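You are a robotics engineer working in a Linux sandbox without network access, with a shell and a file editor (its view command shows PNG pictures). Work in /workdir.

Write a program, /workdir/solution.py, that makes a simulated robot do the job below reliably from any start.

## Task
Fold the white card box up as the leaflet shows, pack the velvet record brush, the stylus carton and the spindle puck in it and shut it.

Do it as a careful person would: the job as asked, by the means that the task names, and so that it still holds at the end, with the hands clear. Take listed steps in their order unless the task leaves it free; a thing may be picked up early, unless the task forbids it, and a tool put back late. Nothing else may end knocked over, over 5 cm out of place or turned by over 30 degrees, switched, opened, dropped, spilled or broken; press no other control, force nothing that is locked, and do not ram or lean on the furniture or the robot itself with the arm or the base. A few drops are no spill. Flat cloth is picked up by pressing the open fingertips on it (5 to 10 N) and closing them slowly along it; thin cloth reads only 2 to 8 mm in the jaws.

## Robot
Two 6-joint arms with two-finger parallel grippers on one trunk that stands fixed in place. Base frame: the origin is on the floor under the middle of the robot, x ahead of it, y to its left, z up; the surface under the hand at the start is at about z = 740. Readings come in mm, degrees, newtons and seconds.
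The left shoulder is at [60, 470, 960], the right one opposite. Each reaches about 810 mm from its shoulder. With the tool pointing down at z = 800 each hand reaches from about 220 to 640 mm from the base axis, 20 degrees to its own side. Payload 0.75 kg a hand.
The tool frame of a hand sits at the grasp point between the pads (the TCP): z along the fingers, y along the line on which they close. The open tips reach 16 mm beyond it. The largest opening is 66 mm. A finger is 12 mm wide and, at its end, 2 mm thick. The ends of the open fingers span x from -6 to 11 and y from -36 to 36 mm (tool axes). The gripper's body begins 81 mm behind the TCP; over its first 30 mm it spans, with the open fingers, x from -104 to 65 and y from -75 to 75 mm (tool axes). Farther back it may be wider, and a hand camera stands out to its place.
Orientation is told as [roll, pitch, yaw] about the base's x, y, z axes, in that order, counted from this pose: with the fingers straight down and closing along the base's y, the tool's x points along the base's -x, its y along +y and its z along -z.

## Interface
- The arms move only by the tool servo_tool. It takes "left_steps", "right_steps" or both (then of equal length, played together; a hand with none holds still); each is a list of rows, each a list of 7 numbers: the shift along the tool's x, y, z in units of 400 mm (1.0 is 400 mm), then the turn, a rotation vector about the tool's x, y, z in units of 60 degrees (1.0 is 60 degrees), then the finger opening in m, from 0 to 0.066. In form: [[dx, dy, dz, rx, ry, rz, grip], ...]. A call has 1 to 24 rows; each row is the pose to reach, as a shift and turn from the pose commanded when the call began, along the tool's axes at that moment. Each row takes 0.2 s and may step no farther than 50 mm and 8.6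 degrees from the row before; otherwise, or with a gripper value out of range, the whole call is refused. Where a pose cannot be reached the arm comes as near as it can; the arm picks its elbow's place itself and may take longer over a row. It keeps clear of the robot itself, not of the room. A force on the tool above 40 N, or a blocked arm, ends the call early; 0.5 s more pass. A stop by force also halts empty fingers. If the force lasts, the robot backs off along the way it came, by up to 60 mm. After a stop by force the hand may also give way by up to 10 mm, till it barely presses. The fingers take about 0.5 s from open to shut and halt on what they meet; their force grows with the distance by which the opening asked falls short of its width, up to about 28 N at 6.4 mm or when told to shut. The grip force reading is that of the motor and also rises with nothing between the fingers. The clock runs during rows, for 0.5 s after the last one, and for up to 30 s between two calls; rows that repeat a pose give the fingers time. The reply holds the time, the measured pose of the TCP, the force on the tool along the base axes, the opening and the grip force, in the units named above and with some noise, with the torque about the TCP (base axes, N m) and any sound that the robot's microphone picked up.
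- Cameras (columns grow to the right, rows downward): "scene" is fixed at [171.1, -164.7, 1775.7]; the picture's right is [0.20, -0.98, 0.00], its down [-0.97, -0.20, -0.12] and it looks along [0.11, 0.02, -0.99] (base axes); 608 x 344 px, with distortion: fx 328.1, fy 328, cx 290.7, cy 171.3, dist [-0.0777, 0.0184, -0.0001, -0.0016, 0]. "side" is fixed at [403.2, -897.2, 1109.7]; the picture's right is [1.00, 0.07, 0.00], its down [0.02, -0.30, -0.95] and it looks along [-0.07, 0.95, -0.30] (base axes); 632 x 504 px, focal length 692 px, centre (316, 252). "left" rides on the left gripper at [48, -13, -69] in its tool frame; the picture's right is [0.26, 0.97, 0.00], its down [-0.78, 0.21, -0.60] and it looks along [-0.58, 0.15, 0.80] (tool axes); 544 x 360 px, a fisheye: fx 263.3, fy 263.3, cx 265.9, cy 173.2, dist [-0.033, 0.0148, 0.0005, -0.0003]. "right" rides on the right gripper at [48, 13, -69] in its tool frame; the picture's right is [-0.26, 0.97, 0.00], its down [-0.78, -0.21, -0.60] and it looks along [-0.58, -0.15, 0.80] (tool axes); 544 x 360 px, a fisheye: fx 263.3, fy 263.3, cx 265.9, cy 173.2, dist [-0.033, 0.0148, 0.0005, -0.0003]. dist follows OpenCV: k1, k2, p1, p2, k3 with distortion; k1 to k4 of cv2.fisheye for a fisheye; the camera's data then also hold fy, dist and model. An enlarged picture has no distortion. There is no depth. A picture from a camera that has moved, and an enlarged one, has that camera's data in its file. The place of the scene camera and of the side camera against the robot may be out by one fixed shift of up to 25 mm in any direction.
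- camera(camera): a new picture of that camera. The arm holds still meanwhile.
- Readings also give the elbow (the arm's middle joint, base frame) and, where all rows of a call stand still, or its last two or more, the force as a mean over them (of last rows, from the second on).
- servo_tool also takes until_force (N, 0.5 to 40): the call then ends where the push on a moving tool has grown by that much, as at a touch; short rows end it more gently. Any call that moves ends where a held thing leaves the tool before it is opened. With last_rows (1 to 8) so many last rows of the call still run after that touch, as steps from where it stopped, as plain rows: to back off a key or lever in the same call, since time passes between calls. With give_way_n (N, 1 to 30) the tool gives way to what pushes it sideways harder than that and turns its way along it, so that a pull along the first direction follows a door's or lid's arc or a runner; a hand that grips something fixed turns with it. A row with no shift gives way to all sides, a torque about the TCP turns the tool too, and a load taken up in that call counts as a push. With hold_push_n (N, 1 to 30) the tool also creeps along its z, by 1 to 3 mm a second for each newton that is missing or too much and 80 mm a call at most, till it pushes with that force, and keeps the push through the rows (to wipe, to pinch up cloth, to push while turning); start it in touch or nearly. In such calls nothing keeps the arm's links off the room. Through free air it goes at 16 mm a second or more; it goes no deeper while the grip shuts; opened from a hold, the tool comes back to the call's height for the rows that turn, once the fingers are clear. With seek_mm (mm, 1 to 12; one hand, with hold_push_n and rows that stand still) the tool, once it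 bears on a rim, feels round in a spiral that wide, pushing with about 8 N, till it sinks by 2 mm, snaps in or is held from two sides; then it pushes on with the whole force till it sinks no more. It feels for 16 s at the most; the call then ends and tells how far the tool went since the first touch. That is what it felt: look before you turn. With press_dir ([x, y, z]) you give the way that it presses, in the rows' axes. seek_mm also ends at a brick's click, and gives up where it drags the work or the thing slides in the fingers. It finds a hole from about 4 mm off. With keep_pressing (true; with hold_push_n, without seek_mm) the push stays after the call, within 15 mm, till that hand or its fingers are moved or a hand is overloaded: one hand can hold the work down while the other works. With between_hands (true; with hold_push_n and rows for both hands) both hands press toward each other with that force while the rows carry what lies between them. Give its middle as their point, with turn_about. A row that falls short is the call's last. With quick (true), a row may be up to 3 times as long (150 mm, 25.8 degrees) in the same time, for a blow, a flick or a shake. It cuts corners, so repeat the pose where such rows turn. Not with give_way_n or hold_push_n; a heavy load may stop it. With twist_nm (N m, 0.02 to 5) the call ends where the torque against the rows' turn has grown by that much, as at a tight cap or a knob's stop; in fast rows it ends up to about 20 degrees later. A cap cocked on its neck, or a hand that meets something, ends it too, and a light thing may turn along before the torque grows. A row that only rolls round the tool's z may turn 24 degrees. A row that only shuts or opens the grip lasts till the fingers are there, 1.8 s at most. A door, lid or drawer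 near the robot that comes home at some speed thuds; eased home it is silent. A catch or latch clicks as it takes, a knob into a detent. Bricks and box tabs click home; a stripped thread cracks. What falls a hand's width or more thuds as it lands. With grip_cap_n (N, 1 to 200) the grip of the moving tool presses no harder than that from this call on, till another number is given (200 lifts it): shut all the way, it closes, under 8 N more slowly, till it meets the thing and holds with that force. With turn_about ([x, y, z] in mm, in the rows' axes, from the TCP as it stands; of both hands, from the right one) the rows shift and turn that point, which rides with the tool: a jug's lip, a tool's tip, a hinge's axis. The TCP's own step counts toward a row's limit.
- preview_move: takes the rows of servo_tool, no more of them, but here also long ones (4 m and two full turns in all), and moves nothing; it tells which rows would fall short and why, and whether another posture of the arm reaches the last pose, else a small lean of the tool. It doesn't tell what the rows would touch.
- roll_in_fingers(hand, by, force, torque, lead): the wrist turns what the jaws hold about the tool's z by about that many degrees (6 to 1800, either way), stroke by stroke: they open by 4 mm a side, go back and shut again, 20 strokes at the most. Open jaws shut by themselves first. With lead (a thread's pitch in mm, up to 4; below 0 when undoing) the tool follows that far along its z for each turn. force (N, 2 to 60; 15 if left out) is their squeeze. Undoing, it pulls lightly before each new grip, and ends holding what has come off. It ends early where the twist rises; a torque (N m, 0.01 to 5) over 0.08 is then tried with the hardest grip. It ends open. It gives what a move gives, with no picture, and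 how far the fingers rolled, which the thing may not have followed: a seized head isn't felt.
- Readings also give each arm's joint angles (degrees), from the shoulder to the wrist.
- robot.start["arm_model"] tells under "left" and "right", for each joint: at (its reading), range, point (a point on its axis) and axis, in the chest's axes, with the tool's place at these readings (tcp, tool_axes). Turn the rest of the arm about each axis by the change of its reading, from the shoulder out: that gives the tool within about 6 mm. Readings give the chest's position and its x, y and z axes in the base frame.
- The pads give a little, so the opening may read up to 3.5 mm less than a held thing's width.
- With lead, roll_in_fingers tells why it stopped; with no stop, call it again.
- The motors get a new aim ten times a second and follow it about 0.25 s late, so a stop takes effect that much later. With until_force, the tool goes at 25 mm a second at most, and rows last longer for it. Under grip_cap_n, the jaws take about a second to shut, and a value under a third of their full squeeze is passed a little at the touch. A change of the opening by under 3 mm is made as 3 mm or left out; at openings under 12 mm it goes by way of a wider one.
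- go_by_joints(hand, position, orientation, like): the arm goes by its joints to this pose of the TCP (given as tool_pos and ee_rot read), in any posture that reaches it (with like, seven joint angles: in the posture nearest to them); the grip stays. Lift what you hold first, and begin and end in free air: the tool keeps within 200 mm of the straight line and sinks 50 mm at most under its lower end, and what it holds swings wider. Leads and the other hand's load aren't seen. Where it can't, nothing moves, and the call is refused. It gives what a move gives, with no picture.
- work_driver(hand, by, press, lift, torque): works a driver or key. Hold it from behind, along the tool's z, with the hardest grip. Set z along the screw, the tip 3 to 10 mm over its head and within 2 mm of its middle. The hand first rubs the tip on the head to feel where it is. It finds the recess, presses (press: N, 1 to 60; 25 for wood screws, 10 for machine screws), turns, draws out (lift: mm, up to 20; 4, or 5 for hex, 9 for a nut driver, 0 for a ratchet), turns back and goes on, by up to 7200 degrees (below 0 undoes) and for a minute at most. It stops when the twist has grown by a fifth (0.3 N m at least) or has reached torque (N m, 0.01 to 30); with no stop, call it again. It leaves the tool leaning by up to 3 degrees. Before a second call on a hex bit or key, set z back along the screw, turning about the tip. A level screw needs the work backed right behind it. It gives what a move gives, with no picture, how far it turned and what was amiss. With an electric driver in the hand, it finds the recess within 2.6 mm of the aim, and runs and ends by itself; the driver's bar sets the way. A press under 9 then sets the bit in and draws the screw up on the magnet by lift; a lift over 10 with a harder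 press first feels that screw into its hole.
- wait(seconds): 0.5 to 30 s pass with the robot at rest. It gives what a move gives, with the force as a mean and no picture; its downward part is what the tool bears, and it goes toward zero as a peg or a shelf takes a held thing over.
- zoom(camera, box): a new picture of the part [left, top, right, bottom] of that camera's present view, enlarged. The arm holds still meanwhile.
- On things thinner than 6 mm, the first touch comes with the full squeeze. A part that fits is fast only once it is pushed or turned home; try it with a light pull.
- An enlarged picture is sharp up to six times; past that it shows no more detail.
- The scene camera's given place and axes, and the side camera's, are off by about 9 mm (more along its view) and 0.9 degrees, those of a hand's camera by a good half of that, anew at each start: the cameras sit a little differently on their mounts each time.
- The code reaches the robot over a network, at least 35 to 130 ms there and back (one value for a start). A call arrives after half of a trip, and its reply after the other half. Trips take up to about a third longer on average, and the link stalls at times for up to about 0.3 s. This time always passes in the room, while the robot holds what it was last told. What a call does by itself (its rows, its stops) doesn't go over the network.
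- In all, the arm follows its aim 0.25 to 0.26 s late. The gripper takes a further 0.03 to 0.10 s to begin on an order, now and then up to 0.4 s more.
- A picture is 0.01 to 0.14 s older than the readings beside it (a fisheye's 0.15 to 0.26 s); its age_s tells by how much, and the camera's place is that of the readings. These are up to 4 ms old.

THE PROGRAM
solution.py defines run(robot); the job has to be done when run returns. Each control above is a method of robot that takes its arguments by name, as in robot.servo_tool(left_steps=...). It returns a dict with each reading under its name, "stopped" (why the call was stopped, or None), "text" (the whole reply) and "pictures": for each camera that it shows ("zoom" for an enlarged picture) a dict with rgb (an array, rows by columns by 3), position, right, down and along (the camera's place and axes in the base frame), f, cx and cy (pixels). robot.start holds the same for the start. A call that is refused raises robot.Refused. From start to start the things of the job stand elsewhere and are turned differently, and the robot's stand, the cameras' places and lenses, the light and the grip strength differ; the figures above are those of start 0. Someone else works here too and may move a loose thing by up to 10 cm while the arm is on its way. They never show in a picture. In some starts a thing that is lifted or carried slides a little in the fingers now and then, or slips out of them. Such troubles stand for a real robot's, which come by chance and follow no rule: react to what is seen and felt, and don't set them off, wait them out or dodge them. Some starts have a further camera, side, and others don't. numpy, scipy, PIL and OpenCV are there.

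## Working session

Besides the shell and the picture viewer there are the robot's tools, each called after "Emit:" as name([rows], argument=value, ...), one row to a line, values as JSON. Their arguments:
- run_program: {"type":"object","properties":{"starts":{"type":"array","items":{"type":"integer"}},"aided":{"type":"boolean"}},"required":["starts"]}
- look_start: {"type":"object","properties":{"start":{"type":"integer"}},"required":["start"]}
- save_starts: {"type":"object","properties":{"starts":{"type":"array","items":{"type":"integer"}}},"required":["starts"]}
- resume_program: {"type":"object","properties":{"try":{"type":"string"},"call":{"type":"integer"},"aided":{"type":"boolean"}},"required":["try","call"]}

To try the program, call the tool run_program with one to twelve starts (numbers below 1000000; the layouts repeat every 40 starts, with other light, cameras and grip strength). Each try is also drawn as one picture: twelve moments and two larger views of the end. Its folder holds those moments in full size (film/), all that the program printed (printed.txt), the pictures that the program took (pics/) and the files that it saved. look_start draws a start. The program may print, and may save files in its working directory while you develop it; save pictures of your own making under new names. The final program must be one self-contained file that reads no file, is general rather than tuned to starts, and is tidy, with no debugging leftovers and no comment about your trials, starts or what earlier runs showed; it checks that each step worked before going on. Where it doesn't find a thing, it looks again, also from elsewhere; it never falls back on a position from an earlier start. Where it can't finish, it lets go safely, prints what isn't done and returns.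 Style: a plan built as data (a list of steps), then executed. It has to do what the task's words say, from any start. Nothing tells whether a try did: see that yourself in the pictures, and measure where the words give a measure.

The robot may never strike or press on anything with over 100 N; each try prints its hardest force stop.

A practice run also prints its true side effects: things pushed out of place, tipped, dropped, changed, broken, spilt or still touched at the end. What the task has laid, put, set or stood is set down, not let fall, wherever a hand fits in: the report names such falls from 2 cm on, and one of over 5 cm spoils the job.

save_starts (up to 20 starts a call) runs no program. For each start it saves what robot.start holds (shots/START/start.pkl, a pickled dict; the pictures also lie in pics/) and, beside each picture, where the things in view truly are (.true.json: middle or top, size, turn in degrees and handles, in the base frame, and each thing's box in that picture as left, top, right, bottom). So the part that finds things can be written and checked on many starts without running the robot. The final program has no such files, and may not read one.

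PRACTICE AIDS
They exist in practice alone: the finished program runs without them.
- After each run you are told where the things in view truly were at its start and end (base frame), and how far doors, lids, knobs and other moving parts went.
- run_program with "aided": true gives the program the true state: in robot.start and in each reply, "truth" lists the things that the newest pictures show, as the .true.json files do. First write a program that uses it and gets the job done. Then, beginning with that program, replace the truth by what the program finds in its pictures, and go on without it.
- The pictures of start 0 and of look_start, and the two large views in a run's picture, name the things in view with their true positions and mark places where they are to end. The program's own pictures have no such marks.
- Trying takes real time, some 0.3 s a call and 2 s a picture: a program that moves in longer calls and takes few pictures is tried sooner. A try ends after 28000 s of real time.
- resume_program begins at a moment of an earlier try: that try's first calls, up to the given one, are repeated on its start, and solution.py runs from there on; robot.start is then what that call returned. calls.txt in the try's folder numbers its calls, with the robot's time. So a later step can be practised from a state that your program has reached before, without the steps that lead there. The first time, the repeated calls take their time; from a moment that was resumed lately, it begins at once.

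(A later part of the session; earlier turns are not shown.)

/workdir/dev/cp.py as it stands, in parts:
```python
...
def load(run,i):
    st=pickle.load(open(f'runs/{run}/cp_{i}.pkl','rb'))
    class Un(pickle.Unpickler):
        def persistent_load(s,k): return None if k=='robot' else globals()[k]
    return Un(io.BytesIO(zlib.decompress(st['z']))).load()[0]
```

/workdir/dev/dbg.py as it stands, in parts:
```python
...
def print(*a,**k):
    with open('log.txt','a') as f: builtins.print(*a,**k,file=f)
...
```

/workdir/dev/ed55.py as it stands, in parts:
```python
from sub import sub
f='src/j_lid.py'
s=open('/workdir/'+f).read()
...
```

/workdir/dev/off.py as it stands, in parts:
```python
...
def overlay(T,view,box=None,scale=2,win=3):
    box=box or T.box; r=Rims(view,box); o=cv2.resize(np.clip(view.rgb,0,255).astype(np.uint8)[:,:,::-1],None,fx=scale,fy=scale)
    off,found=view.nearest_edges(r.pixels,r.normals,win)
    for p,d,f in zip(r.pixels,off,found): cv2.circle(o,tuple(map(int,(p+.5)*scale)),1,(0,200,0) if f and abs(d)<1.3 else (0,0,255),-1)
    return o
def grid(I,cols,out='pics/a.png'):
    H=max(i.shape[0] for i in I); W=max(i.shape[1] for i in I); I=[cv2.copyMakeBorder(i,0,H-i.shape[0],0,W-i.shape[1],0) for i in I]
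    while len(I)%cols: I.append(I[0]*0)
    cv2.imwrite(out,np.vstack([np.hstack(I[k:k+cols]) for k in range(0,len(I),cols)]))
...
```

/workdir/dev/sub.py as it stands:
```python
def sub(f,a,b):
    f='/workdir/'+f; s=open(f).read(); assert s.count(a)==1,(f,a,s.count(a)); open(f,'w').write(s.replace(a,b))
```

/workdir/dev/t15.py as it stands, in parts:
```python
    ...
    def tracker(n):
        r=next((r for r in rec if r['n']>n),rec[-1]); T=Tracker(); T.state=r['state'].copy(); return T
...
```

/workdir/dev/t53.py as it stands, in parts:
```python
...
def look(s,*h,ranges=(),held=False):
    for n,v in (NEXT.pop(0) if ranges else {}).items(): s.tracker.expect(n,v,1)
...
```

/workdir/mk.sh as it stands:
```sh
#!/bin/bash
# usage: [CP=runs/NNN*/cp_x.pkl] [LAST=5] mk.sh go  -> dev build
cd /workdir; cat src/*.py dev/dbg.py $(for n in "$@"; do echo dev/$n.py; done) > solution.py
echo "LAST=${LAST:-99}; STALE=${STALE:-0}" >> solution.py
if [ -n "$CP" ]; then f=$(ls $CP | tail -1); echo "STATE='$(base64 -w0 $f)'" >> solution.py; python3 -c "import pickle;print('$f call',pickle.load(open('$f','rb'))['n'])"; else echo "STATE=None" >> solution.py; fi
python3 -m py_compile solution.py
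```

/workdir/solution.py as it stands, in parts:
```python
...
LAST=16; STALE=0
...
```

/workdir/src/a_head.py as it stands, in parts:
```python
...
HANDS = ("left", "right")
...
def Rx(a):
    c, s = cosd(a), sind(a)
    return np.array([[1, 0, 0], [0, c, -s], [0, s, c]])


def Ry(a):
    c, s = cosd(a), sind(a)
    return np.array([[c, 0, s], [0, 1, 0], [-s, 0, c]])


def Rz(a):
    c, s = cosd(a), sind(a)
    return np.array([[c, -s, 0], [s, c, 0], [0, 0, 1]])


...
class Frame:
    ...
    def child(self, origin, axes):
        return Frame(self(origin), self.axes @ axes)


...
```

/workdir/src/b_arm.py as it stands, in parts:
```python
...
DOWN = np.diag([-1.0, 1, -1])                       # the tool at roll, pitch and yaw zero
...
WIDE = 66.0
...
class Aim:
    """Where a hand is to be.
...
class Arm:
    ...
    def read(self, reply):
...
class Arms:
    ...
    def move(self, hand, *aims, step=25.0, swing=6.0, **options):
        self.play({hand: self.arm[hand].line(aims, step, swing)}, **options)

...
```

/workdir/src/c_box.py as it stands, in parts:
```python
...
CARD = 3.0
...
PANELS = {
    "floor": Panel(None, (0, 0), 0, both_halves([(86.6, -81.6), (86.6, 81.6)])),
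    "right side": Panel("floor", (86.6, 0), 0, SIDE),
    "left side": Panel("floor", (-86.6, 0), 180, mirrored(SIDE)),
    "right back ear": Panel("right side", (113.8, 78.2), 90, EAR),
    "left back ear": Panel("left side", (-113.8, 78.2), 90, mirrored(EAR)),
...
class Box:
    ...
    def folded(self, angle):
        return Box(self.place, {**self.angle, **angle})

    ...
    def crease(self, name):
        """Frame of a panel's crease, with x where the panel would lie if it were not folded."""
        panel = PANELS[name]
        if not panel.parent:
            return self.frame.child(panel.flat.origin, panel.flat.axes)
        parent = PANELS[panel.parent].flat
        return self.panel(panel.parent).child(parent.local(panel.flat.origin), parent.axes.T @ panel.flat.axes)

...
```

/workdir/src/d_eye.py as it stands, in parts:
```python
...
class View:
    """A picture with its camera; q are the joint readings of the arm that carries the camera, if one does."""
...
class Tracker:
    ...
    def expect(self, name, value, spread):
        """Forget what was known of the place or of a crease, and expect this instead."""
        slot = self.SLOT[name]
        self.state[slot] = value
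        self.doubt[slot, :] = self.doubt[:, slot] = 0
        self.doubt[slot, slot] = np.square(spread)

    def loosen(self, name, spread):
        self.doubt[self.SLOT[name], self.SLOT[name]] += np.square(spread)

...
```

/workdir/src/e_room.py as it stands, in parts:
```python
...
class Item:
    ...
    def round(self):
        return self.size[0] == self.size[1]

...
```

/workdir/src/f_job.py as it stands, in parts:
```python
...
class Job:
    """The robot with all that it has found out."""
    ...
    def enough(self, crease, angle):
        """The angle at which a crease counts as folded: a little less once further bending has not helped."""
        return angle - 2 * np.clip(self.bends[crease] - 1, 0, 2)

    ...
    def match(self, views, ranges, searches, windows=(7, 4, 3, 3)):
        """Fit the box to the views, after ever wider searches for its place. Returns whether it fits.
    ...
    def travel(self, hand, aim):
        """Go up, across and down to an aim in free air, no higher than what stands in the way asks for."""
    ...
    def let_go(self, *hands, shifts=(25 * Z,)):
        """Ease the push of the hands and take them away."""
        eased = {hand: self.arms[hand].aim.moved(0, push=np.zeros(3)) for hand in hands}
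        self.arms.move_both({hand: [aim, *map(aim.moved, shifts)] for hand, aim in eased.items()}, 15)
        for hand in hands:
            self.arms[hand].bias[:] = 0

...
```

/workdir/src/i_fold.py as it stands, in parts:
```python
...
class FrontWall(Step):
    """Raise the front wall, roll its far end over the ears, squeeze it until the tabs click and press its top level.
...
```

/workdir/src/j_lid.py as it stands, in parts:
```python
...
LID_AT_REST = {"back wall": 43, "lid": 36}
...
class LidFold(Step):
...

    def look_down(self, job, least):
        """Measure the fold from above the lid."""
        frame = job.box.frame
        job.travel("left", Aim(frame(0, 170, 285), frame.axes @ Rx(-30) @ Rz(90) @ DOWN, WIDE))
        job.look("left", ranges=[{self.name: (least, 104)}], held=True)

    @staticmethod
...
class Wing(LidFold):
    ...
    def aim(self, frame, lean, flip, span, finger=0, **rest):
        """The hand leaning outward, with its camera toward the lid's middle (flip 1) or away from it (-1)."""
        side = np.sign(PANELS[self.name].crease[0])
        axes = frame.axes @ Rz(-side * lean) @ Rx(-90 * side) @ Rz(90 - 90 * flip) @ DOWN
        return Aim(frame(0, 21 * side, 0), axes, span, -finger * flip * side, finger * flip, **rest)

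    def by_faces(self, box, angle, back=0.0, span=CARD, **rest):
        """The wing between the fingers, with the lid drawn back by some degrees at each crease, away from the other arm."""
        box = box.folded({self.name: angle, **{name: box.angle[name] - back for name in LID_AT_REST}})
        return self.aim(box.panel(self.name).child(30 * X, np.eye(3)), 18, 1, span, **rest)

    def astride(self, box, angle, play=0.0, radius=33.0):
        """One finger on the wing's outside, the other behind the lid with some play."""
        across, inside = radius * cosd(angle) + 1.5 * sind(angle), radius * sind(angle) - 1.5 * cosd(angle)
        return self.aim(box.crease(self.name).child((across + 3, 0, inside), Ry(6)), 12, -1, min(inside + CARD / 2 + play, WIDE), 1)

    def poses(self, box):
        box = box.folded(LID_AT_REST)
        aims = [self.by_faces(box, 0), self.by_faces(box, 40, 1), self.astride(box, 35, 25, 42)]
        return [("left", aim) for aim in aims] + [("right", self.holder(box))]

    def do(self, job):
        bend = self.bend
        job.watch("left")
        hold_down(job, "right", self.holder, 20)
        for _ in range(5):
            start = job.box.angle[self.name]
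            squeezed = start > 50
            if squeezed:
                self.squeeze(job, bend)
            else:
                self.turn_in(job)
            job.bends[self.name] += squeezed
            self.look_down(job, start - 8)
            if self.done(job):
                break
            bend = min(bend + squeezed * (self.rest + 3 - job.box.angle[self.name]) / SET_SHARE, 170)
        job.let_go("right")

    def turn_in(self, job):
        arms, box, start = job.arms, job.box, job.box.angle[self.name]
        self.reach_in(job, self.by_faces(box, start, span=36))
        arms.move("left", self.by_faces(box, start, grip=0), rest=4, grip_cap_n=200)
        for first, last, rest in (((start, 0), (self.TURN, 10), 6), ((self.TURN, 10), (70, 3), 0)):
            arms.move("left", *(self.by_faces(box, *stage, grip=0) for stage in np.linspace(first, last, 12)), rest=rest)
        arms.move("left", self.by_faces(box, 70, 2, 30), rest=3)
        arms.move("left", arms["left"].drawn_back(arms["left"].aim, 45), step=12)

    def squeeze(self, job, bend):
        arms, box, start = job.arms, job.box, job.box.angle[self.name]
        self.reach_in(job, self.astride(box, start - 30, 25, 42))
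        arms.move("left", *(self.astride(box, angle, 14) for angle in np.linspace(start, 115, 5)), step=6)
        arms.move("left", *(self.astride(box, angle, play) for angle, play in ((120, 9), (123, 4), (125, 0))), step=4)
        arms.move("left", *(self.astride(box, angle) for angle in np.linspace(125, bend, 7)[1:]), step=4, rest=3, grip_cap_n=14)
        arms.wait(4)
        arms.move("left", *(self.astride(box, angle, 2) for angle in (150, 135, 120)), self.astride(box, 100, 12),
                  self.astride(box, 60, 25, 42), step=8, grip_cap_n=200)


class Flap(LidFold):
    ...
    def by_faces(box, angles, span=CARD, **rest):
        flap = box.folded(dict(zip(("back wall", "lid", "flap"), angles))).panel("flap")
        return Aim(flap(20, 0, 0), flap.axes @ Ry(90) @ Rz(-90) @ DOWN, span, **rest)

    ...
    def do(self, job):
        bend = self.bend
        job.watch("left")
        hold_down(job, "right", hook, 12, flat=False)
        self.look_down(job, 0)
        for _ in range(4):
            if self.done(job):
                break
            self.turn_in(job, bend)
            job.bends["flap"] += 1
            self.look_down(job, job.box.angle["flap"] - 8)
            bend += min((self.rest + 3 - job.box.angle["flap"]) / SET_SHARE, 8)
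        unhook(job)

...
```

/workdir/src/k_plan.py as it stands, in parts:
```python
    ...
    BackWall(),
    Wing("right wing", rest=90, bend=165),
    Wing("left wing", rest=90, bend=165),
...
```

```bash
cd /workdir && cat > dev/ed56.py <<'EOF'
from sub import sub
f='src/j_lid.py'
sub(f,'''        """Measure the fold from above the lid."""
        frame = job.box.frame
        job.travel("left", Aim(frame(0, 170, 285), frame.axes @ Rx(-30) @ Rz(90) @ DOWN, WIDE))
        job.look("left", ranges=[{self.name: (least, 104)}], held=True)
''','''        """Measure the fold from above the lid, which may have sunk back a little."""
        frame, angle = job.box.frame, job.box.angle
        job.travel("left", Aim(frame(0, 170, 285), frame.axes @ Rx(-30) @ Rz(90) @ DOWN, WIDE))
        sunk = [{name: (angle[name] - 9, angle[name] + 6) for name in names} for names in (LID_AT_REST, ["flap"])
                if self.name not in names]
        job.look("left", ranges=sunk + [{self.name: (least, 104)}], held=True)
''')
sub(f,'''    def by_faces(self, box, angle, back=0.0, span=CARD, **rest):
        """The wing between the fingers, with the lid drawn back by some degrees at each crease, away from the other arm."""
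        box = box.folded({self.name: angle, **{name: box.angle[name] - back for name in LID_AT_REST}})
''','''    def by_faces(self, box, angle, gape=0.0, span=CARD, **rest):
        """The wing between the fingers, and the lid drawn back to a gape at which the hand clears the other arm."""
        box = box.folded({self.name: angle, **{name: box.angle[name] - max(gape - box.gape, 0) / 2 for name in LID_AT_REST}})
''')
sub(f,'''        for first, last, rest in (((start, 0), (self.TURN, 10), 6), ((self.TURN, 10), (70, 3), 0)):
            arms.move("left", *(self.by_faces(box, *stage, grip=0) for stage in np.linspace(first, last, 12)), rest=rest)
        arms.move("left", self.by_faces(box, 70, 2, 30), rest=3)
''','''        stages = [*np.linspace((start, box.gape), (70, 111), 8), *np.linspace((70, 111), (self.TURN, 114), 7)[1:]]
        arms.move("left", *(self.by_faces(box, *stage, grip=0) for stage in stages), rest=6)
        arms.move("left", *(self.by_faces(box, *stage, grip=0) for stage in stages[:6:-1]))
        arms.move("left", self.by_faces(box, 70, 106, 34), rest=3)
''')
sub(f,'self.by_faces(box, 40, 1)','self.by_faces(box, 40, 104)')
sub(f,'''        return self.aim(box.crease(self.name).child((across + 3, 0, inside), Ry(6)), 12, -1, min(inside + CARD / 2 + play, WIDE), 1)''',
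'''        return self.aim(box.crease(self.name).child((across, 0, inside), Ry(6)), 12, -1, min(inside + CARD / 2 + play, WIDE), 1)''')
sub(f,'''SET_SHARE, 170)
        job.let_go("right")''','''SET_SHARE, 173)
        job.let_go("right")''')
sub(f,'self.astride(box, start - 30, 25, 42)','self.astride(box, start - 33, 25, 42)')
sub(f,'self.astride(box, 60, 25, 42)','self.astride(box, 57, 25, 42)')
EOF
cd dev; python3 ed56.py; cd ..; sed -i 's/rest=90, bend=165/rest=90, bend=166/' src/k_plan.py; grep -l "rec.pkl" dev/*.py | tail -3; cat $(grep -l "rec.pkl" dev/t*.py | xargs ls -t | head -1) | head -30; sed -n '/^class View/,/def pixels/p' src/d_eye.py
```

```text
dev/t7.py
dev/t8.py
dev/t9.py
import sys; sys.argv=sys.argv[:1]
exec(open('dev/rp.py').read())
def V(run,n):
    h=n.split('_')[1]; p=loadpic(f'runs/{run}/pics/{n}'); return View(h,p,q_from_cam(h,p))
I=[]
r=[r for r in pickle.load(open(f'runs/103_start25/rec.pkl','rb')) if r['n']==592][0]
job=Job(R); job.tracker.state=r['state'].copy(); job.tracker.doubt=r['doubt'].copy(); job.locked.update(FrontWall.HOME); job.calibrated=set(HANDS)
for names,rg in (('636_left 637_right',[{'flap':(0,104)}]),('640_right 641_left',()),('645_left',()),('653_left',[{"back wall": (0, 9), "lid": (0, 27)}]),('665_left 666_right',LID_OPEN),('667_left 669_right',LID_RANGES)):
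    vs=[V('102_start25',n) for n in names.split()]
    ok=job.match(vs,rg,[NEAR_BY]); T,p,f=LAST; b=T.box
    print(names,ok,f.sum(),len(f),b.place,[round(b.angle[n]) for n in('back wall','lid','flap')],{n:f'{f[p==n].sum()}/{(p==n).sum()}' for n in PANELS if (p==n).sum()-f[p==n].sum()>3})
    if names[:3] in('665',): I+=[overlay(T,v,scale=1) for v in vs]
grid(I[:9],2)
class View:
    """A picture with its camera; q are the joint readings of the arm that carries the camera, if one does."""

    def __init__(self, camera, picture, q=None):
        self.camera, self.lens, self.q = camera, picture, q
        axes = np.array([picture[key] for key in ("right", "down", "along")], float).T
        self.told = Frame(np.array(picture["position"], float), Rotation.from_matrix(axes).as_matrix())
        self.frame = self.told
        self.rgb = picture["rgb"].astype(np.float32)
        pale = blurred(np.maximum(1.5 * self.rgb[..., 2] - 0.5 * self.rgb[..., 0], 0), 0.6)
        white = np.percentile(pale, 98)
        self.pale = pale / white
        dark = (blurred(self.rgb.max(2), 1) < (0.27 + 0.17 * self.near_fingers()) * white).astype(np.uint8)
        self.hidden = cv2.dilate(cv2.morphologyEx(dark, cv2.MORPH_OPEN, disc(9)), disc(7)).astype(np.float32)
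        self.behind_arms = np.zeros_like(self.hidden)
        self.slopes = {}

    def silhouette(self, bodies, margin):
        """The part of the picture that some convex bodies, given by their corners, may cover."""
        mask = np.zeros(self.rgb.shape[:2], np.uint8)
        for pixels in map(self.pixels, bodies):
            if pixels[:, 0].max() > -999:
                cv2.fillConvexPoly(mask, cv2.convexHull(pixels[pixels[:, 0] > -999].astype(np.int32)), 1)
        return cv2.dilate(mask, disc(2 * margin + 1)).astype(np.float32)

    def near_fingers(self):
        """The part of the picture in which the open fingers of the camera's own hand may lie."""
        finger = np.array([(x, WIDE / 2 + y, -back) for back in range(0, 80, 4) for y in (0, 0.2 * back, 1.3 + 0.45 * back)
                           for x in np.linspace(-5 - 0.58 * back, 5 + 0.31 * back, 5)])
        sides = (1, -1) if self.camera in HANDS else ()
        return self.silhouette([forward(self.camera, self.q)(TIP + finger * [1, side, 1]) for side in sides], 22)

    def filled_from(self, another):
        """This view of a fixed camera, with what the arms hide taken from another where that shows it."""
        clear = self.behind_arms + another.behind_arms == 0
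        toned = another.rgb * np.median(self.rgb[clear] / (another.rgb[clear] + 0.5), axis=0)
        view = View(self.camera, {**self.lens, "rgb": np.where((self.behind_arms > another.behind_arms)[..., None], toned, self.rgb)})
        view.frame, view.behind_arms = self.frame, self.behind_arms * another.behind_arms
        return view

    def pixels(self, points):
```

```bash
cd /workdir && cat dev/rp.py; cat > dev/t56.py <<'EOF'
import sys; RUN=sys.argv[1]; NS=list(map(int,sys.argv[2:])); sys.argv=sys.argv[:1]
exec(open('dev/rp.py').read())
I=[]
for r in pickle.load(open(f'runs/{RUN}/rec.pkl','rb')):
    if r['n'] not in NS: continue
    job=Job(R); job.tracker.state=r['state'].copy(); job.tracker.doubt=r['doubt'].copy(); job.locked.update(FrontWall.HOME); job.calibrated=set(HANDS)
    vs=[View(*v) for v in r['views']]; rg,se=r['args'][:2]; angle=job.box.angle
    if len(rg)==1 and RUN.startswith('121'):
        name=list(rg[0])[0]; rg=[{n:(angle[n]-9,angle[n]+6) for n in names} for names in (LID_AT_REST,['flap']) if name not in names]+list(rg)
    t=time.time(); ok=job.match(vs,rg,se[:1]); T,p,f=LAST; b=T.box; tr=r['truth']
    print(r['n'],ok,f'{time.time()-t:.1f}s',f.sum(),len(f),[(round(b.angle[n]),tr.get(k)) for n,k in(('back wall','BW'),('lid','LID'),('flap','FL'),('right wing','RW'),('left wing','LW'))],{n:f'{f[p==n].sum()}/{(p==n).sum()}' for n in PANELS if (p==n).sum()-f[p==n].sum()>3})
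    I+=[overlay(T,v,scale=1) for v in vs]
grid(I[:4],2)
EOF
python3 dev/t56.py 121_start552 628 691 715 737 671 727
```

```text
# replay recorded looks: python3 dev/rp.py RUN n1,n2 -> overlays
exec(open('dev/off.py').read())
class R: start=pickle.load(open('shots/8/start.pkl','rb'))
ABBR={'right side':'RS','left side':'LS','right front ear':'RFE','left front ear':'LFE','right back ear':'RBE','left back ear':'LBE','front wall':'FW','wall top':'WT','inner wall':'IW','back wall':'BW','lid':'LID','right wing':'RW','left wing':'LW','flap':'FL'}
_fit=Tracker.fit
def fit(s,*a):
    global LAST; p,f,b=_fit(s,*a); LAST=(s,p[b],f[b]); return p,f,b
Tracker.fit=fit
def replay(r,args=None):
    job=Job(R); job.tracker.state=r['state'].copy(); job.tracker.doubt=r['doubt'].copy(); V=[View(*v) for v in r['views']]; t=time.time()
    ok=job.match(V,*(args or r['args'])); T,p,f=LAST; b=T.box
    print(r['n'],ok,f'{f.sum()}/{len(f)} {time.time()-t:.1f}s',b.place,*[f"{ABBR[n]}={b.angle[n]:.0f}({r['truth'].get(ABBR[n],0)-b.angle[n]:+.0f},{f[p==n].sum()}/{(p==n).sum()})" for n in CREASES if abs(r['truth'].get(ABBR[n],0)-b.angle[n])>2 or f[p==n].sum()<.6*(p==n).sum()-2])
    return T,V
if __name__=='__main__' and len(sys.argv)>2:
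    rec=pickle.load(open(sorted(glob.glob('runs/'+sys.argv[1]+'*/rec.pkl'))[-1],'rb')); I=[]
    for r in rec:
        if sys.argv[2]=='all' or str(r['n']) in sys.argv[2].split(','):
            T,V=replay(r); I+=[overlay(T,v,scale=1) for v in V]
    grid(I[:12],min(len(I),3 if len(I)!=4 else 2))
628 True 1.4s 151 223 [(42, 42.7), (30, 28.9), (22, 14.8), (69, 69.4), (0, 0.1)] {'left side': '17/30', 'right back ear': '12/22', 'left back ear': '12/25', 'flap': '21/54'}
671 True 1.2s 127 167 [(38, 40.1), (32, 31.1), (20, 14.9), (92, 90.8), (0, 0.1)] {'left side': '20/30', 'right back ear': '10/21', 'left back ear': '12/25'}
691 True 1.3s 146 188 [(35, 38.0), (31, 26.5), (13, 14.8), (91, 90.8), (69, 68.6)] {'left side': '18/30', 'right back ear': '12/23', 'left back ear': '11/25'}
715 True 1.2s 135 176 [(39, 35.7), (22, 27.6), (19, 14.9), (91, 90.8), (93, 90.9)] {'left side': '18/31', 'right back ear': '12/23', 'left back ear': '12/25', 'left wing': '23/27'}
727 True 1.4s 141 182 [(36, 35.7), (28, 27.6), (15, 14.9), (91, 90.8), (91, 90.9)] {'left side': '23/31', 'right back ear': '14/24', 'left back ear': '12/25', 'left wing': '18/27'}
737 True 1.4s 200 236 [(33, 34.2), (30, 28.7), (54, 54.0), (90, 90.8), (91, 90.9)] {'left side': '23/30', 'right back ear': '12/23', 'left back ear': '15/25', 'left wing': '17/25'}
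```

View /workdir/pics/a.png

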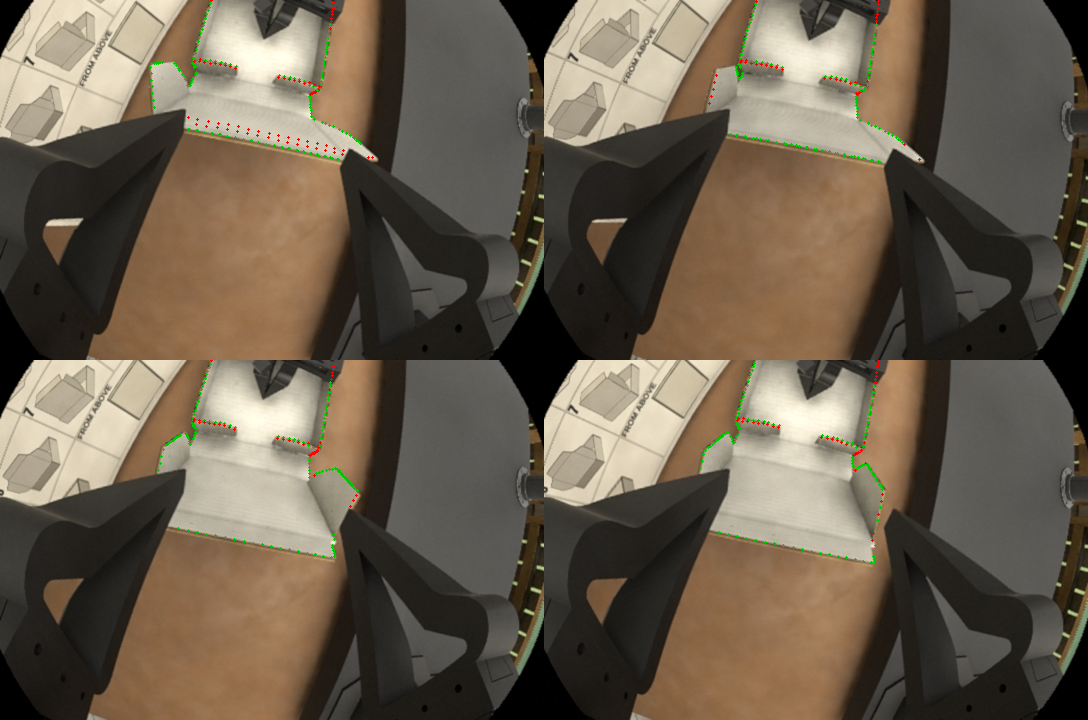

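```bash
cd /workdir && cat > dev/ed57.py <<'EOF'
from sub import sub
f='src/j_lid.py'
sub(f,'''    def look_down(self, job, least):
        """Measure the fold from above the lid, which may have sunk back a little."""
        frame, angle = job.box.frame, job.box.angle
''','''    def look_down(self, job, likely):
        """Measure the fold from above the lid, which may have sunk back a little."""
        frame, angle = job.box.frame, job.box.angle
''')
sub(f,'''        sunk = [{name: (angle[name] - 9, angle[name] + 6) for name in names} for names in (LID_AT_REST, ["flap"])
                if self.name not in names]
        job.look("left", ranges=sunk + [{self.name: (least, 104)}], held=True)
''','''        job.tracker.loosen("flap", 3)
        job.tracker.expect(self.name, min(likely, job.enough(self.name, self.rest) - 1), 5)
        sunk = {name: (angle[name] - 9, angle[name] + 3) for name in LID_AT_REST}
        job.look("left", ranges=[sunk, {self.name: (angle[self.name] - 10, 104)}], held=True)
''')
sub(f,'self.look_down(job, start - 8)','self.look_down(job, self.rest if squeezed else 69)')
sub(f,'self.look_down(job, 0)','self.look_down(job, job.box.angle["flap"])')
sub(f,'self.look_down(job, job.box.angle["flap"] - 8)','self.look_down(job, self.rest)')
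EOF
cd dev; python3 ed57.py; cd ..; grep -n "def box" -B2 -A8 src/d_eye.py; grep -n "def expect" -A16 src/d_eye.py; python3 dev/t53.py; cat dev/fin.py; ./mk.sh go
```

```text
168-
169-    @property
170:    def box(self):
171-        return Box(self.state[self.SLOT["place"]], {name: self.state[self.SLOT[name][0]] for name in CREASES})
172-
173-    def offsets(self, hand):
174-        return self.state[self.SLOT[hand][:6]]
175-
176-    def expect(self, name, value, spread):
177-        """Forget what was known of the place or of a crease, and expect this instead."""
178-        slot = self.SLOT[name]
176:    def expect(self, name, value, spread):
177-        """Forget what was known of the place or of a crease, and expect this instead."""
178-        slot = self.SLOT[name]
179-        self.state[slot] = value
180-        self.doubt[slot, :] = self.doubt[:, slot] = 0
181-        self.doubt[slot, slot] = np.square(spread)
182-
183-    def loosen(self, name, spread):
184-        self.doubt[self.SLOT[name], self.SLOT[name]] += np.square(spread)
185-
186-    def touch(self, hand, q, offset, height):
187-        """Learn from a point of the tool that bears on a surface of known height."""
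188-        position, axes, pivots, pivot_axes = chain(hand, q + self.offsets(hand))
189-        point, slope = position + axes @ offset, np.zeros(len(self.state))
190-        slope[self.SLOT[hand][:6]] = np.radians(np.cross(pivot_axes, point - pivots))[:, 2]
191-        gain = self.doubt @ slope / (slope @ self.doubt @ slope + 0.7 ** 2)
192-        self.state += gain * (height - point[2])
(360, 18, 3) 43 35 | m12 q78 r204 h212 l107 | m12 q96 r283 h91 l21 | m29 q80 r226 h84 l115 | m43 q111 r261 h203 l117
(360, 18, 3) 44 38 | m12 q78 r204 h212 l107 | m12 q105 r291 h91 l19 | m29 q80 r223 h84 l115 | m43 q111 r269 h203 l117
(360, 18, 3) 37 28 | m12 q78 r204 h212 l107 | m12 q86 r271 h101 l22 | m29 q80 r238 h95 l115 | m43 q111 r240 h203 l117
(400, -2, 6) 43 35 | m1 q79 r192 h212 l248 | m1 q104 r296 h91 l175 | m14 q83 r225 h84 l300 | m14 q117 r267 h203 l276
(400, -2, 6) 44 38 | m1 q79 r192 h212 l248 | m1 q110 r304 h91 l176 | m14 q83 r222 h84 l300 | m14 q117 r277 h203 l276
(400, -2, 6) 37 28 | m1 q79 r192 h212 l248 | m1 q88 r274 h101 l163 | m14 q82 r236 h95 l300 | m14 q117 r244 h203 l276
(405, 5, 2) 43 35 | m-13 q79 r192 h212 l223 | fold the right wing in: the left hand does not reach [463. 156. 888.]
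(405, 5, 2) 44 38 | m-13 q79 r192 h212 l223 | fold the right wing in: the left hand does not reach [512. 144. 892.]
(405, 5, 2) 37 28 | m-13 q79 r192 h212 l223 | m-13 q94 r279 h101 l140 | m25 q82 r236 h95 l300 | m25 q115 r239 h203 l281
(345, 35, -5) 43 35 | m13 q78 r209 h212 l220 | m24 q101 r290 h91 l176 | m24 q76 r229 h84 l300 | m24 q103 r258 h203 l300
(345, 35, -5) 44 38 | m13 q78 r209 h212 l220 | m24 q106 r298 h91 l180 | m24 q76 r227 h84 l300 | m24 q103 r266 h203 l300
(345, 35, -5) 37 28 | m13 q78 r209 h212 l220 | m24 q90 r275 h101 l156 | m24 q75 r237 h95 l300 | m24 q103 r240 h203 l300
import glob,re,ast,sys
keys='RS LS RFE LFE RBE LBE FW WT IW BW LID RW LW FL'.split()
print('     ',' '.join(f'{k:>5}' for k in keys))
for d in sorted(glob.glob(f'runs/{sys.argv[1]}_start*')):
    t=open(d+'/log.txt').read()
    m=re.search(r"ALL DONE.*?(\{.*\})",t)
    if not m: print(d,'-'); continue
    T=ast.literal_eval(m[1])
    print(d[-3:],' ',' '.join(f'{T.get(k,0):5.1f}' for k in keys), T['box'], [T[k][2] for k in('brush','carton','puck')])
```

```bash
cd /workdir && sed -i 's/{self.name: (angle\[self.name\] - 10, 104)}/{self.name: (0, 104)}/' src/j_lid.py && ./mk.sh go
```

```text
(no output)
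```

Emit:
run_program(starts=[670,669,648,655,654,651,640,649,646,677], aided=true)

```text
start 670: the program ran to its end; ended at 1987 s after 829 calls; force stops 0; side effects: none; picture: runs/122_start670/film.png
truly, at the start (base frame, mm): white card box middle [272.0, 195.0, 741.0], turned 27.0 degrees; velvet record brush middle [351.0, -126.0, 750.0], turned -92.0 degrees; white card box inside top [271.0, 196.0, 743.0], turned 27.0 degrees; stylus carton middle [261.0, -62.0, 749.0], turned 174.0 degrees; spindle puck middle [356.0, -41.0, 748.0], turned 85.0 degrees; white card box inner wall middle [349.0, 46.0, 741.0], turned to -0.0 degrees (shut 90.0, open 0.0); white card box wall top middle [335.0, 72.0, 741.0], turned to -0.0 degrees (shut 90.0, open 0.0); white card box front wall middle [321.0, 99.0, 741.0], turned to -0.0 degrees (shut 90.0, open 0.0); white card box left front ear middle [221.0, 47.0, 741.0], turned to -0.0 degrees (shut 90.0, open 0.0); white card box right side middle [372.0, 247.0, 741.0], turned to -0.0 degrees (shut 90.0, open 0.0); white card box right front ear middle [421.0, 151.0, 741.0], turned to -0.0 degrees (shut 90.0, open 0.0); white card box left side middle [171.0, 143.0, 741.0], turned to 0.0 degrees (shut 90.0, open 0.0); white card box back wall middle [222.0, 291.0, 741.0], turned to -0.0 degrees (shut 90.0, open 0.0); white card box right back ear middle [322.0, 342.0, 741.0], turned to 0.0 degrees (shut 90.0, open 0.0); box leaflet middle [624.0, 148.0, 873.0], turned -99.0 degrees; white card box left back ear middle [122.0, 238.0, 741.0], turned to 0.0 degrees (shut 90.0, open 0.0)
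truly, at the end (base frame, mm): white card box middle [368.0, 19.0, 741.0], turned 10.0 degrees; velvet record brush middle [359.0, 34.0, 753.0], turned -171.0 degrees; white card box inside top [367.0, 21.0, 743.0], turned 10.0 degrees; stylus carton middle [342.0, -20.0, 752.0], turned 99.0 degrees; spindle puck middle [403.0, -14.0, 751.0], turned 2.0 degrees; patching spool middle [296.0, -690.0, 767.0], turned -90.0 degrees; notions tin middle [426.0, -670.0, 757.0], turned -90.0 degrees; white card box back wall middle [354.0, 101.0, 768.0], turned to 87.6 degrees (shut 90.0, open 0.0); white card box right back ear middle [411.0, 106.0, 768.0], turned to 89.5 degrees (shut 90.0, open 0.0); white card box left back ear middle [298.0, 87.0, 768.0], turned to 89.5 degrees (shut 90.0, open 0.0); white card box wall top middle [381.0, -58.0, 795.0], turned to 89.8 degrees (shut 90.0, open 0.0); white card box left front ear middle [324.0, -67.0, 768.0], turned to 89.6 degrees (shut 90.0, open 0.0); box leaflet middle [626.0, 148.0, 873.0], turned -99.0 degrees; white card box front wall middle [381.0, -61.0, 768.0], turned to 89.5 degrees (shut 90.0, open 0.0); white card box inner wall middle [380.0, -54.0, 768.0], turned to 89.4 degrees (shut 90.0, open 0.0); white card box lid flap middle [379.0, -50.0, 772.0], turned to 87.2 degrees (shut 90.0, open 0.0)
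truly, parts that move: white card box inner wall turns from 90 (shut) to 0 (open) degrees: -0 at the start, -0 to 109.6 on the way, 89.4 at the end; white card box wall top turns from 90 (shut) to 0 (open) degrees: -0 at the start, -0.2 to 97.6 on the way, 89.8 at the end; white card box front wall turns from 90 (shut) to 0 (open) degrees: -0 at the start, -0.1 to 90.5 on the way, 89.5 at the end; white card box left front ear turns from 90 (shut) to 0 (open) degrees: -0 at the start, -64.3 to 158.6 on the way, 89.6 at the end; white card box right side turns from 90 (shut) to 0 (open) degrees: -0 at the start, -0 to 157.5 on the way, 90.1 at the end; white card box right front ear turns from 90 (shut) to 0 (open) degrees: -0 at the start, -69.2 to 158.7 on the way, 89.6 at the end; white card box left side turns from 90 (shut) to 0 (open) degrees: 0 at the start, 0 to 155.9 on the way, 90 at the end; white card box back wall turns from 90 (shut) to 0 (open) degrees: -0 at the start, -0.1 to 90.5 on the way, 87.6 at the end

start 669: the program ran to its end; ended at 1931 s after 785 calls; force stops 1, the hardest at 40 N; side effects: none; picture: runs/122_start669/film.png
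truly, at the start (base frame, mm): white card box middle [283.0, 121.0, 741.0], turned 31.0 degrees; velvet record brush middle [570.0, -174.0, 750.0], turned 24.0 degrees; white card box inside top [283.0, 122.0, 743.0], turned 31.0 degrees; stylus carton middle [525.0, 2.0, 749.0], turned -111.0 degrees; spindle puck middle [261.0, -122.0, 748.0], turned -180.0 degrees; white card box right side middle [380.0, 179.0, 741.0], turned to -0.0 degrees (shut 90.0, open 0.0); white card box inner wall middle [370.0, -23.0, 741.0], turned to -0.0 degrees (shut 90.0, open 0.0); white card box front wall middle [339.0, 28.0, 741.0], turned to -0.0 degrees (shut 90.0, open 0.0); white card box wall top middle [355.0, 2.0, 741.0], turned to -0.0 degrees (shut 90.0, open 0.0); white card box right front ear middle [436.0, 87.0, 741.0], turned to -0.0 degrees (shut 90.0, open 0.0); white card box left front ear middle [242.0, -30.0, 741.0], turned to -0.0 degrees (shut 90.0, open 0.0); white card box back wall middle [228.0, 213.0, 741.0], turned to -0.0 degrees (shut 90.0, open 0.0); white card box right back ear middle [325.0, 271.0, 741.0], turned to 0.0 degrees (shut 90.0, open 0.0); white card box left side middle [186.0, 62.0, 741.0], turned to 0.0 degrees (shut 90.0, open 0.0); white card box lid middle [174.0, 302.0, 741.0], turned to -0.0 degrees (shut 90.0, open 0.0); white card box right lid wing middle [261.0, 357.0, 741.0], turned to 0.0 degrees (shut 90.0, open 0.0)
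truly, at the end (base frame, mm): white card box middle [377.0, 16.0, 741.0], turned 7.0 degrees; velvet record brush middle [354.0, 29.0, 753.0], turned 5.0 degrees; white card box inside top [377.0, 17.0, 743.0], turned 7.0 degrees; stylus carton middle [350.0, -24.0, 752.0], turned -83.0 degrees; spindle puck middle [410.0, -19.0, 751.0], turned 94.0 degrees; box leaflet middle [631.0, 271.0, 873.0], turned -93.0 degrees; patching spool middle [296.0, -740.0, 767.0], turned -90.0 degrees; notions tin middle [426.0, -720.0, 757.0], turned -90.0 degrees; white card box back wall middle [367.0, 98.0, 768.0], turned to 87.6 degrees (shut 90.0, open 0.0); white card box right back ear middle [425.0, 100.0, 768.0], turned to 89.5 degrees (shut 90.0, open 0.0); white card box wall top middle [386.0, -62.0, 795.0], turned to 89.6 degrees (shut 90.0, open 0.0); white card box left front ear middle [329.0, -69.0, 768.0], turned to 89.6 degrees (shut 90.0, open 0.0); white card box front wall middle [386.0, -66.0, 768.0], turned to 89.5 degrees (shut 90.0, open 0.0); white card box inner wall middle [385.0, -59.0, 768.0], turned to 89.6 degrees (shut 90.0, open 0.0); white card box lid flap middle [385.0, -54.0, 772.0], turned to 87.2 degrees (shut 90.0, open 0.0)
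truly, parts that move: white card box right side turns from 90 (shut) to 0 (open) degrees: -0 at the start, -0 to 156.2 on the way, 90 at the end; white card box inner wall turns from 90 (shut) to 0 (open) degrees: -0 at the start, -0 to 110.2 on the way, 89.6 at the end; white card box front wall turns from 90 (shut) to 0 (open) degrees: -0 at the start, -0.1 to 90.5 on the way, 89.5 at the end; white card box wall top turns from 90 (shut) to 0 (open) degrees: -0 at the start, -0.1 to 97.7 on the way, 89.6 at the end; white card box right front ear turns from 90 (shut) to 0 (open) degrees: -0 at the start, -65.3 to 158.7 on the way, 89.6 at the end; white card box left front ear turns from 90 (shut) to 0 (open) degrees: -0 at the start, -65.1 to 158.4 on the way, 89.6 at the end; white card box back wall turns from 90 (shut) to 0 (open) degrees: -0 at the start, -0.2 to 90.5 on the way, 87.6 at the end; white card box right back ear turns from 90 (shut) to 0 (open) degrees: 0 at the start, -65.3 to 168.2 on the way, 89.5 at the end

start 648: the program ran to its end; ended at 1714 s after 713 calls; force stops 0; side effects: none; picture: runs/122_start648/film.png
truly, at the start (base frame, mm): white card box middle [343.0, 69.0, 741.0], turned 3.0 degrees; velvet record brush middle [422.0, -366.0, 750.0], turned -64.0 degrees; white card box inside top [343.0, 71.0, 743.0], turned 3.0 degrees; stylus carton middle [437.0, -241.0, 749.0], turned 93.0 degrees; spindle puck middle [465.0, -150.0, 748.0], turned 19.0 degrees; white card box inner wall middle [352.0, -98.0, 741.0], turned to -0.0 degrees (shut 90.0, open 0.0); white card box wall top middle [351.0, -69.0, 741.0], turned to -0.0 degrees (shut 90.0, open 0.0); white card box left side middle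 [230.0, 62.0, 741.0], turned to -0.0 degrees (shut 90.0, open 0.0); white card box left front ear middle [236.0, -45.0, 741.0], turned to -0.0 degrees (shut 90.0, open 0.0); white card box front wall middle [349.0, -39.0, 741.0], turned to -0.0 degrees (shut 90.0, open 0.0); white card box left back ear middle [224.0, 170.0, 741.0], turned to 0.0 degrees (shut 90.0, open 0.0); white card box back wall middle [336.0, 177.0, 741.0], turned to -0.0 degrees (shut 90.0, open 0.0); white card box right side middle [456.0, 76.0, 741.0], turned to -0.0 degrees (shut 90.0, open 0.0); white card box right front ear middle [462.0, -32.0, 741.0], turned to -0.0 degrees (shut 90.0, open 0.0); white card box right back ear middle [449.0, 183.0, 741.0], turned to 0.0 degrees (shut 90.0, open 0.0); white card box lid middle [330.0, 280.0, 741.0], turned to 0.0 degrees (shut 90.0, open 0.0)
truly, at the end (base frame, mm): white card box middle [363.0, 17.0, 741.0], turned 4.0 degrees; velvet record brush middle [347.0, 31.0, 753.0], turned 5.0 degrees; white card box inside top [363.0, 19.0, 743.0], turned 4.0 degrees; stylus carton middle [333.0, -20.0, 752.0], turned 95.0 degrees; spindle puck middle [393.0, -17.0, 751.0], turned -67.0 degrees; white card box back wall middle [357.0, 100.0, 768.0], turned to 87.6 degrees (shut 90.0, open 0.0); white card box right back ear middle [414.0, 100.0, 768.0], turned to 89.5 degrees (shut 90.0, open 0.0); white card box left back ear middle [300.0, 91.0, 768.0], turned to 89.5 degrees (shut 90.0, open 0.0); box leaflet middle [631.0, 179.0, 873.0], turned -87.0 degrees; white card box wall top middle [369.0, -61.0, 795.0], turned to 90.4 degrees (shut 90.0, open 0.0); patching spool middle [346.0, -790.0, 767.0], turned -90.0 degrees; white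 card box left front ear middle [312.0, -65.0, 768.0], turned to 89.6 degrees (shut 90.0, open 0.0); white card box front wall middle [369.0, -64.0, 768.0], turned to 89.5 degrees (shut 90.0, open 0.0); white card box inner wall middle [369.0, -57.0, 768.0], turned to 88.9 degrees (shut 90.0, open 0.0); white card box lid flap middle [369.0, -53.0, 772.0], turned to 87.2 degrees (shut 90.0, open 0.0)
truly, parts that move: white card box inner wall turns from 90 (shut) to 0 (open) degrees: -0 at the start, -0 to 109.5 on the way, 88.9 at the end; white card box wall top turns from 90 (shut) to 0 (open) degrees: -0 at the start, -0.1 to 98.1 on the way, 90.4 at the end; white card box left side turns from 90 (shut) to 0 (open) degrees: -0 at the start, -0 to 151.3 on the way, 90.2 at the end; white card box left front ear turns from 90 (shut) to 0 (open) degrees: -0 at the start, -46.5 to 158.2 on the way, 89.6 at the end; white card box front wall turns from 90 (shut) to 0 (open) degrees: -0 at the start, -0.1 to 90.5 on the way, 89.5 at the end; white card box left back ear turns from 90 (shut) to 0 (open) degrees: 0 at the start, -46.5 to 167.8 on the way, 89.5 at the end; white card box back wall turns from 90 (shut) to 0 (open) degrees: -0 at the start, -0.1 to 90.5 on the way, 87.6 at the end; white card box right side turns from 90 (shut) to 0 (open) degrees: -0 at the start, -0 to 157.5 on the way, 90 at the end

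start 655: the program ran to its end; ended at 2205 s after 951 calls; force stops 0; side effects: none; picture: runs/122_start655/film.png
truly, at the start (base frame, mm): white card box middle [410.0, 167.0, 741.0], turned -19.0 degrees; velvet record brush middle [597.0, -169.0, 750.0], turned 117.0 degrees; white card box inside top [410.0, 168.0, 743.0], turned -19.0 degrees; stylus carton middle [402.0, -95.0, 749.0], turned -61.0 degrees; spindle puck middle [516.0, -56.0, 748.0], turned 7.0 degrees; white card box left side middle [303.0, 203.0, 741.0], turned to -0.0 degrees (shut 90.0, open 0.0); white card box left front ear middle [268.0, 101.0, 741.0], turned to -0.0 degrees (shut 90.0, open 0.0); white card box front wall middle [375.0, 64.0, 741.0], turned to -0.0 degrees (shut 90.0, open 0.0); white card box wall top middle [366.0, 36.0, 741.0], turned to -0.0 degrees (shut 90.0, open 0.0); white card box left back ear middle [337.0, 305.0, 741.0], turned to 0.0 degrees (shut 90.0, open 0.0); white card box inner wall middle [356.0, 8.0, 741.0], turned to -0.0 degrees (shut 90.0, open 0.0); white card box back wall middle [445.0, 269.0, 741.0], turned to -0.0 degrees (shut 90.0, open 0.0); white card box right side middle [517.0, 131.0, 741.0], turned to -0.0 degrees (shut 90.0, open 0.0); white card box right front ear middle [483.0, 29.0, 741.0], turned to -0.0 degrees (shut 90.0, open 0.0); white card box right back ear middle [551.0, 232.0, 741.0], turned to 0.0 degrees (shut 90.0, open 0.0); white card box left lid wing middle [381.0, 403.0, 741.0], turned to 0.0 degrees (shut 90.0, open 0.0)
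truly, at the end (base frame, mm): white card box middle [403.0, -16.0, 741.0], turned 5.0 degrees; velvet record brush middle [497.0, -312.0, 750.0], turned 89.0 degrees; white card box inside top [403.0, -14.0, 743.0], turned 5.0 degrees; stylus carton middle [389.0, -337.0, 749.0], turned -1.0 degrees; spindle puck middle [559.0, -222.0, 748.0], turned 8.0 degrees; white card box lid middle [389.0, 133.0, 846.0], turned to 31.7 degrees (shut 90.0, open 0.0); white card box right back ear middle [453.0, 66.0, 768.0], turned to 92.3 degrees (shut 90.0, open 0.0); white card box left back ear middle [339.0, 56.0, 768.0], turned to 92.0 degrees (shut 90.0, open 0.0); white card box back wall middle [394.0, 86.0, 758.0], turned to 37.9 degrees (shut 90.0, open 0.0); white card box lid flap middle [387.0, 160.0, 940.0], turned to 19.7 degrees (shut 90.0, open 0.0); white card box right side middle [489.0, -8.0, 768.0], turned to 90.0 degrees (shut 90.0, open 0.0); white card box right lid wing middle [491.0, 144.0, 849.0], turned to 0.2 degrees (shut 90.0, open 0.0); white card box wall top middle [410.0, -94.0, 794.0], turned to 91.7 degrees (shut 90.0, open 0.0); white card box left side middle [317.0, -24.0, 768.0], turned to 90.2 degrees (shut 90.0, open 0.0); white card box left lid wing middle [287.0, 125.0, 849.0], turned to 0.1 degrees (shut 90.0, open 0.0); white card box inner wall middle [409.0, -90.0, 768.0], turned to 87.5 degrees (shut 90.0, open 0.0)
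truly, parts that move: white card box left side turns from 90 (shut) to 0 (open) degrees: -0 at the start, -0 to 151.9 on the way, 90.2 at the end; white card box left front ear turns from 90 (shut) to 0 (open) degrees: -0 at the start, -48.8 to 157.7 on the way, 89.6 at the end; white card box front wall turns from 90 (shut) to 0 (open) degrees: -0 at the start, -0.1 to 90.5 on the way, 89.5 at the end; white card box wall top turns from 90 (shut) to 0 (open) degrees: -0 at the start, -0.3 to 98 on the way, 91.7 at the end; white card box left back ear turns from 90 (shut) to 0 (open) degrees: 0 at the start, -48.8 to 166.4 on the way, 92 at the end; white card box inner wall turns from 90 (shut) to 0 (open) degrees: -0 at the start, -0 to 110.4 on the way, 87.5 at the end; white card box back wall turns from 90 (shut) to 0 (open) degrees: -0 at the start, -0.5 to 90.5 on the way, 37.9 at the end; white card box right side turns from 90 (shut) to 0 (open) degrees: -0 at the start, -0 to 159.2 on the way, 90 at the end

start 654: the program ran to its end; ended at 1686 s after 705 calls; force stops 0; side effects: none; picture: runs/122_start654/film.png
truly, at the start (base frame, mm): white card box middle [478.0, 121.0, 741.0], turned -16.0 degrees; velvet record brush middle [591.0, -186.0, 750.0], turned -13.0 degrees; white card box inside top [479.0, 122.0, 743.0], turned -16.0 degrees; stylus carton middle [346.0, -117.0, 749.0], turned 26.0 degrees; spindle puck middle [391.0, -295.0, 748.0], turned -156.0 degrees; white card box left side middle [370.0, 153.0, 741.0], turned to -0.0 degrees (shut 90.0, open 0.0); white card box left front ear middle [340.0, 49.0, 741.0], turned to -0.0 degrees (shut 90.0, open 0.0); white card box front wall middle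 [448.0, 17.0, 741.0], turned to -0.0 degrees (shut 90.0, open 0.0); white card box left back ear middle [400.0, 256.0, 741.0], turned to 0.0 degrees (shut 90.0, open 0.0); white card box wall top middle [439.0, -12.0, 741.0], turned to -0.0 degrees (shut 90.0, open 0.0); white card box back wall middle [509.0, 225.0, 741.0], turned to -0.0 degrees (shut 90.0, open 0.0); white card box inner wall middle [431.0, -40.0, 741.0], turned to -0.0 degrees (shut 90.0, open 0.0); white card box right side middle [587.0, 89.0, 741.0], turned to -0.0 degrees (shut 90.0, open 0.0); white card box right front ear middle [556.0, -14.0, 741.0], turned to -0.0 degrees (shut 90.0, open 0.0); white card box right back ear middle [617.0, 192.0, 741.0], turned to 0.0 degrees (shut 90.0, open 0.0); white card box left lid wing middle [441.0, 355.0, 741.0], turned to 0.0 degrees (shut 90.0, open 0.0)
truly, at the end (base frame, mm): white card box middle [387.0, 6.0, 741.0], turned 6.0 degrees; velvet record brush middle [385.0, 25.0, 753.0], turned 6.0 degrees; white card box inside top [387.0, 8.0, 743.0], turned 6.0 degrees; stylus carton middle [359.0, -35.0, 752.0], turned 96.0 degrees; spindle puck middle [419.0, -26.0, 751.0], turned 120.0 degrees; white card box wall top middle [395.0, -72.0, 795.0], turned to 89.9 degrees (shut 90.0, open 0.0); white card box back wall middle [378.0, 89.0, 768.0], turned to 87.6 degrees (shut 90.0, open 0.0); white card box left front ear middle [339.0, -78.0, 767.0], turned to 89.6 degrees (shut 90.0, open 0.0); white card box left back ear middle [322.0, 78.0, 767.0], turned to 89.5 degrees (shut 90.0, open 0.0); white card box front wall middle [395.0, -75.0, 768.0], turned to 89.5 degrees (shut 90.0, open 0.0); white card box right back ear middle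 [435.0, 90.0, 768.0], turned to 89.5 degrees (shut 90.0, open 0.0); white card box inner wall middle [395.0, -68.0, 768.0], turned to 89.4 degrees (shut 90.0, open 0.0); white card box lid flap middle [394.0, -63.0, 772.0], turned to 87.2 degrees (shut 90.0, open 0.0); patching spool middle [446.0, -790.0, 767.0], turned -90.0 degrees; white card box right front ear middle [452.0, -66.0, 768.0], turned to 89.6 degrees (shut 90.0, open 0.0)
truly, parts that move: white card box left side turns from 90 (shut) to 0 (open) degrees: -0 at the start, -0 to 162.1 on the way, 91.4 at the end; white card box left front ear turns from 90 (shut) to 0 (open) degrees: -0 at the start, -78.9 to 158.5 on the way, 89.6 at the end; white card box front wall turns from 90 (shut) to 0 (open) degrees: -0 at the start, -0.1 to 90.5 on the way, 89.5 at the end; white card box left back ear turns from 90 (shut) to 0 (open) degrees: 0 at the start, -78.9 to 168.9 on the way, 89.5 at the end; white card box wall top turns from 90 (shut) to 0 (open) degrees: -0 at the start, -0.3 to 97.5 on the way, 89.9 at the end; white card box back wall turns from 90 (shut) to 0 (open) degrees: -0 at the start, -0.2 to 90.6 on the way, 87.6 at the end; white card box inner wall turns from 90 (shut) to 0 (open) degrees: -0 at the start, -0 to 110.4 on the way, 89.4 at the end; white card box right side turns from 90 (shut) to 0 (open) degrees: -0 at the start, -0 to 157.3 on the way, 90.1 at the end

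start 651: the program ran to its end; ended at 1797 s after 719 calls; force stops 0; side effects: none; picture: runs/122_start651/film.png
truly, at the start (base frame, mm): white card box middle [419.0, 193.0, 741.0], turned 18.0 degrees; velvet record brush middle [451.0, -108.0, 750.0], turned -24.0 degrees; white card box inside top [419.0, 194.0, 743.0], turned 18.0 degrees; stylus carton middle [443.0, -251.0, 749.0], turned -100.0 degrees; spindle puck middle [327.0, -74.0, 748.0], turned -29.0 degrees; white card box left side middle [311.0, 158.0, 741.0], turned to 0.0 degrees (shut 90.0, open 0.0); white card box back wall middle [386.0, 296.0, 741.0], turned to -0.0 degrees (shut 90.0, open 0.0); white card box left back ear middle [279.0, 261.0, 741.0], turned to 0.0 degrees (shut 90.0, open 0.0); white card box inner wall middle [470.0, 33.0, 741.0], turned to -0.0 degrees (shut 90.0, open 0.0); white card box front wall middle [452.0, 90.0, 741.0], turned to -0.0 degrees (shut 90.0, open 0.0); white card box left front ear middle [344.0, 56.0, 741.0], turned to -0.0 degrees (shut 90.0, open 0.0); white card box right side middle [527.0, 227.0, 741.0], turned to -0.0 degrees (shut 90.0, open 0.0); white card box right back ear middle [494.0, 329.0, 741.0], turned to 0.0 degrees (shut 90.0, open 0.0); white card box wall top middle [461.0, 61.0, 741.0], turned to -0.0 degrees (shut 90.0, open 0.0); white card box lid middle [355.0, 394.0, 741.0], turned to -0.0 degrees (shut 90.0, open 0.0); white card box left lid wing middle [256.0, 366.0, 741.0], turned to 0.0 degrees (shut 90.0, open 0.0)
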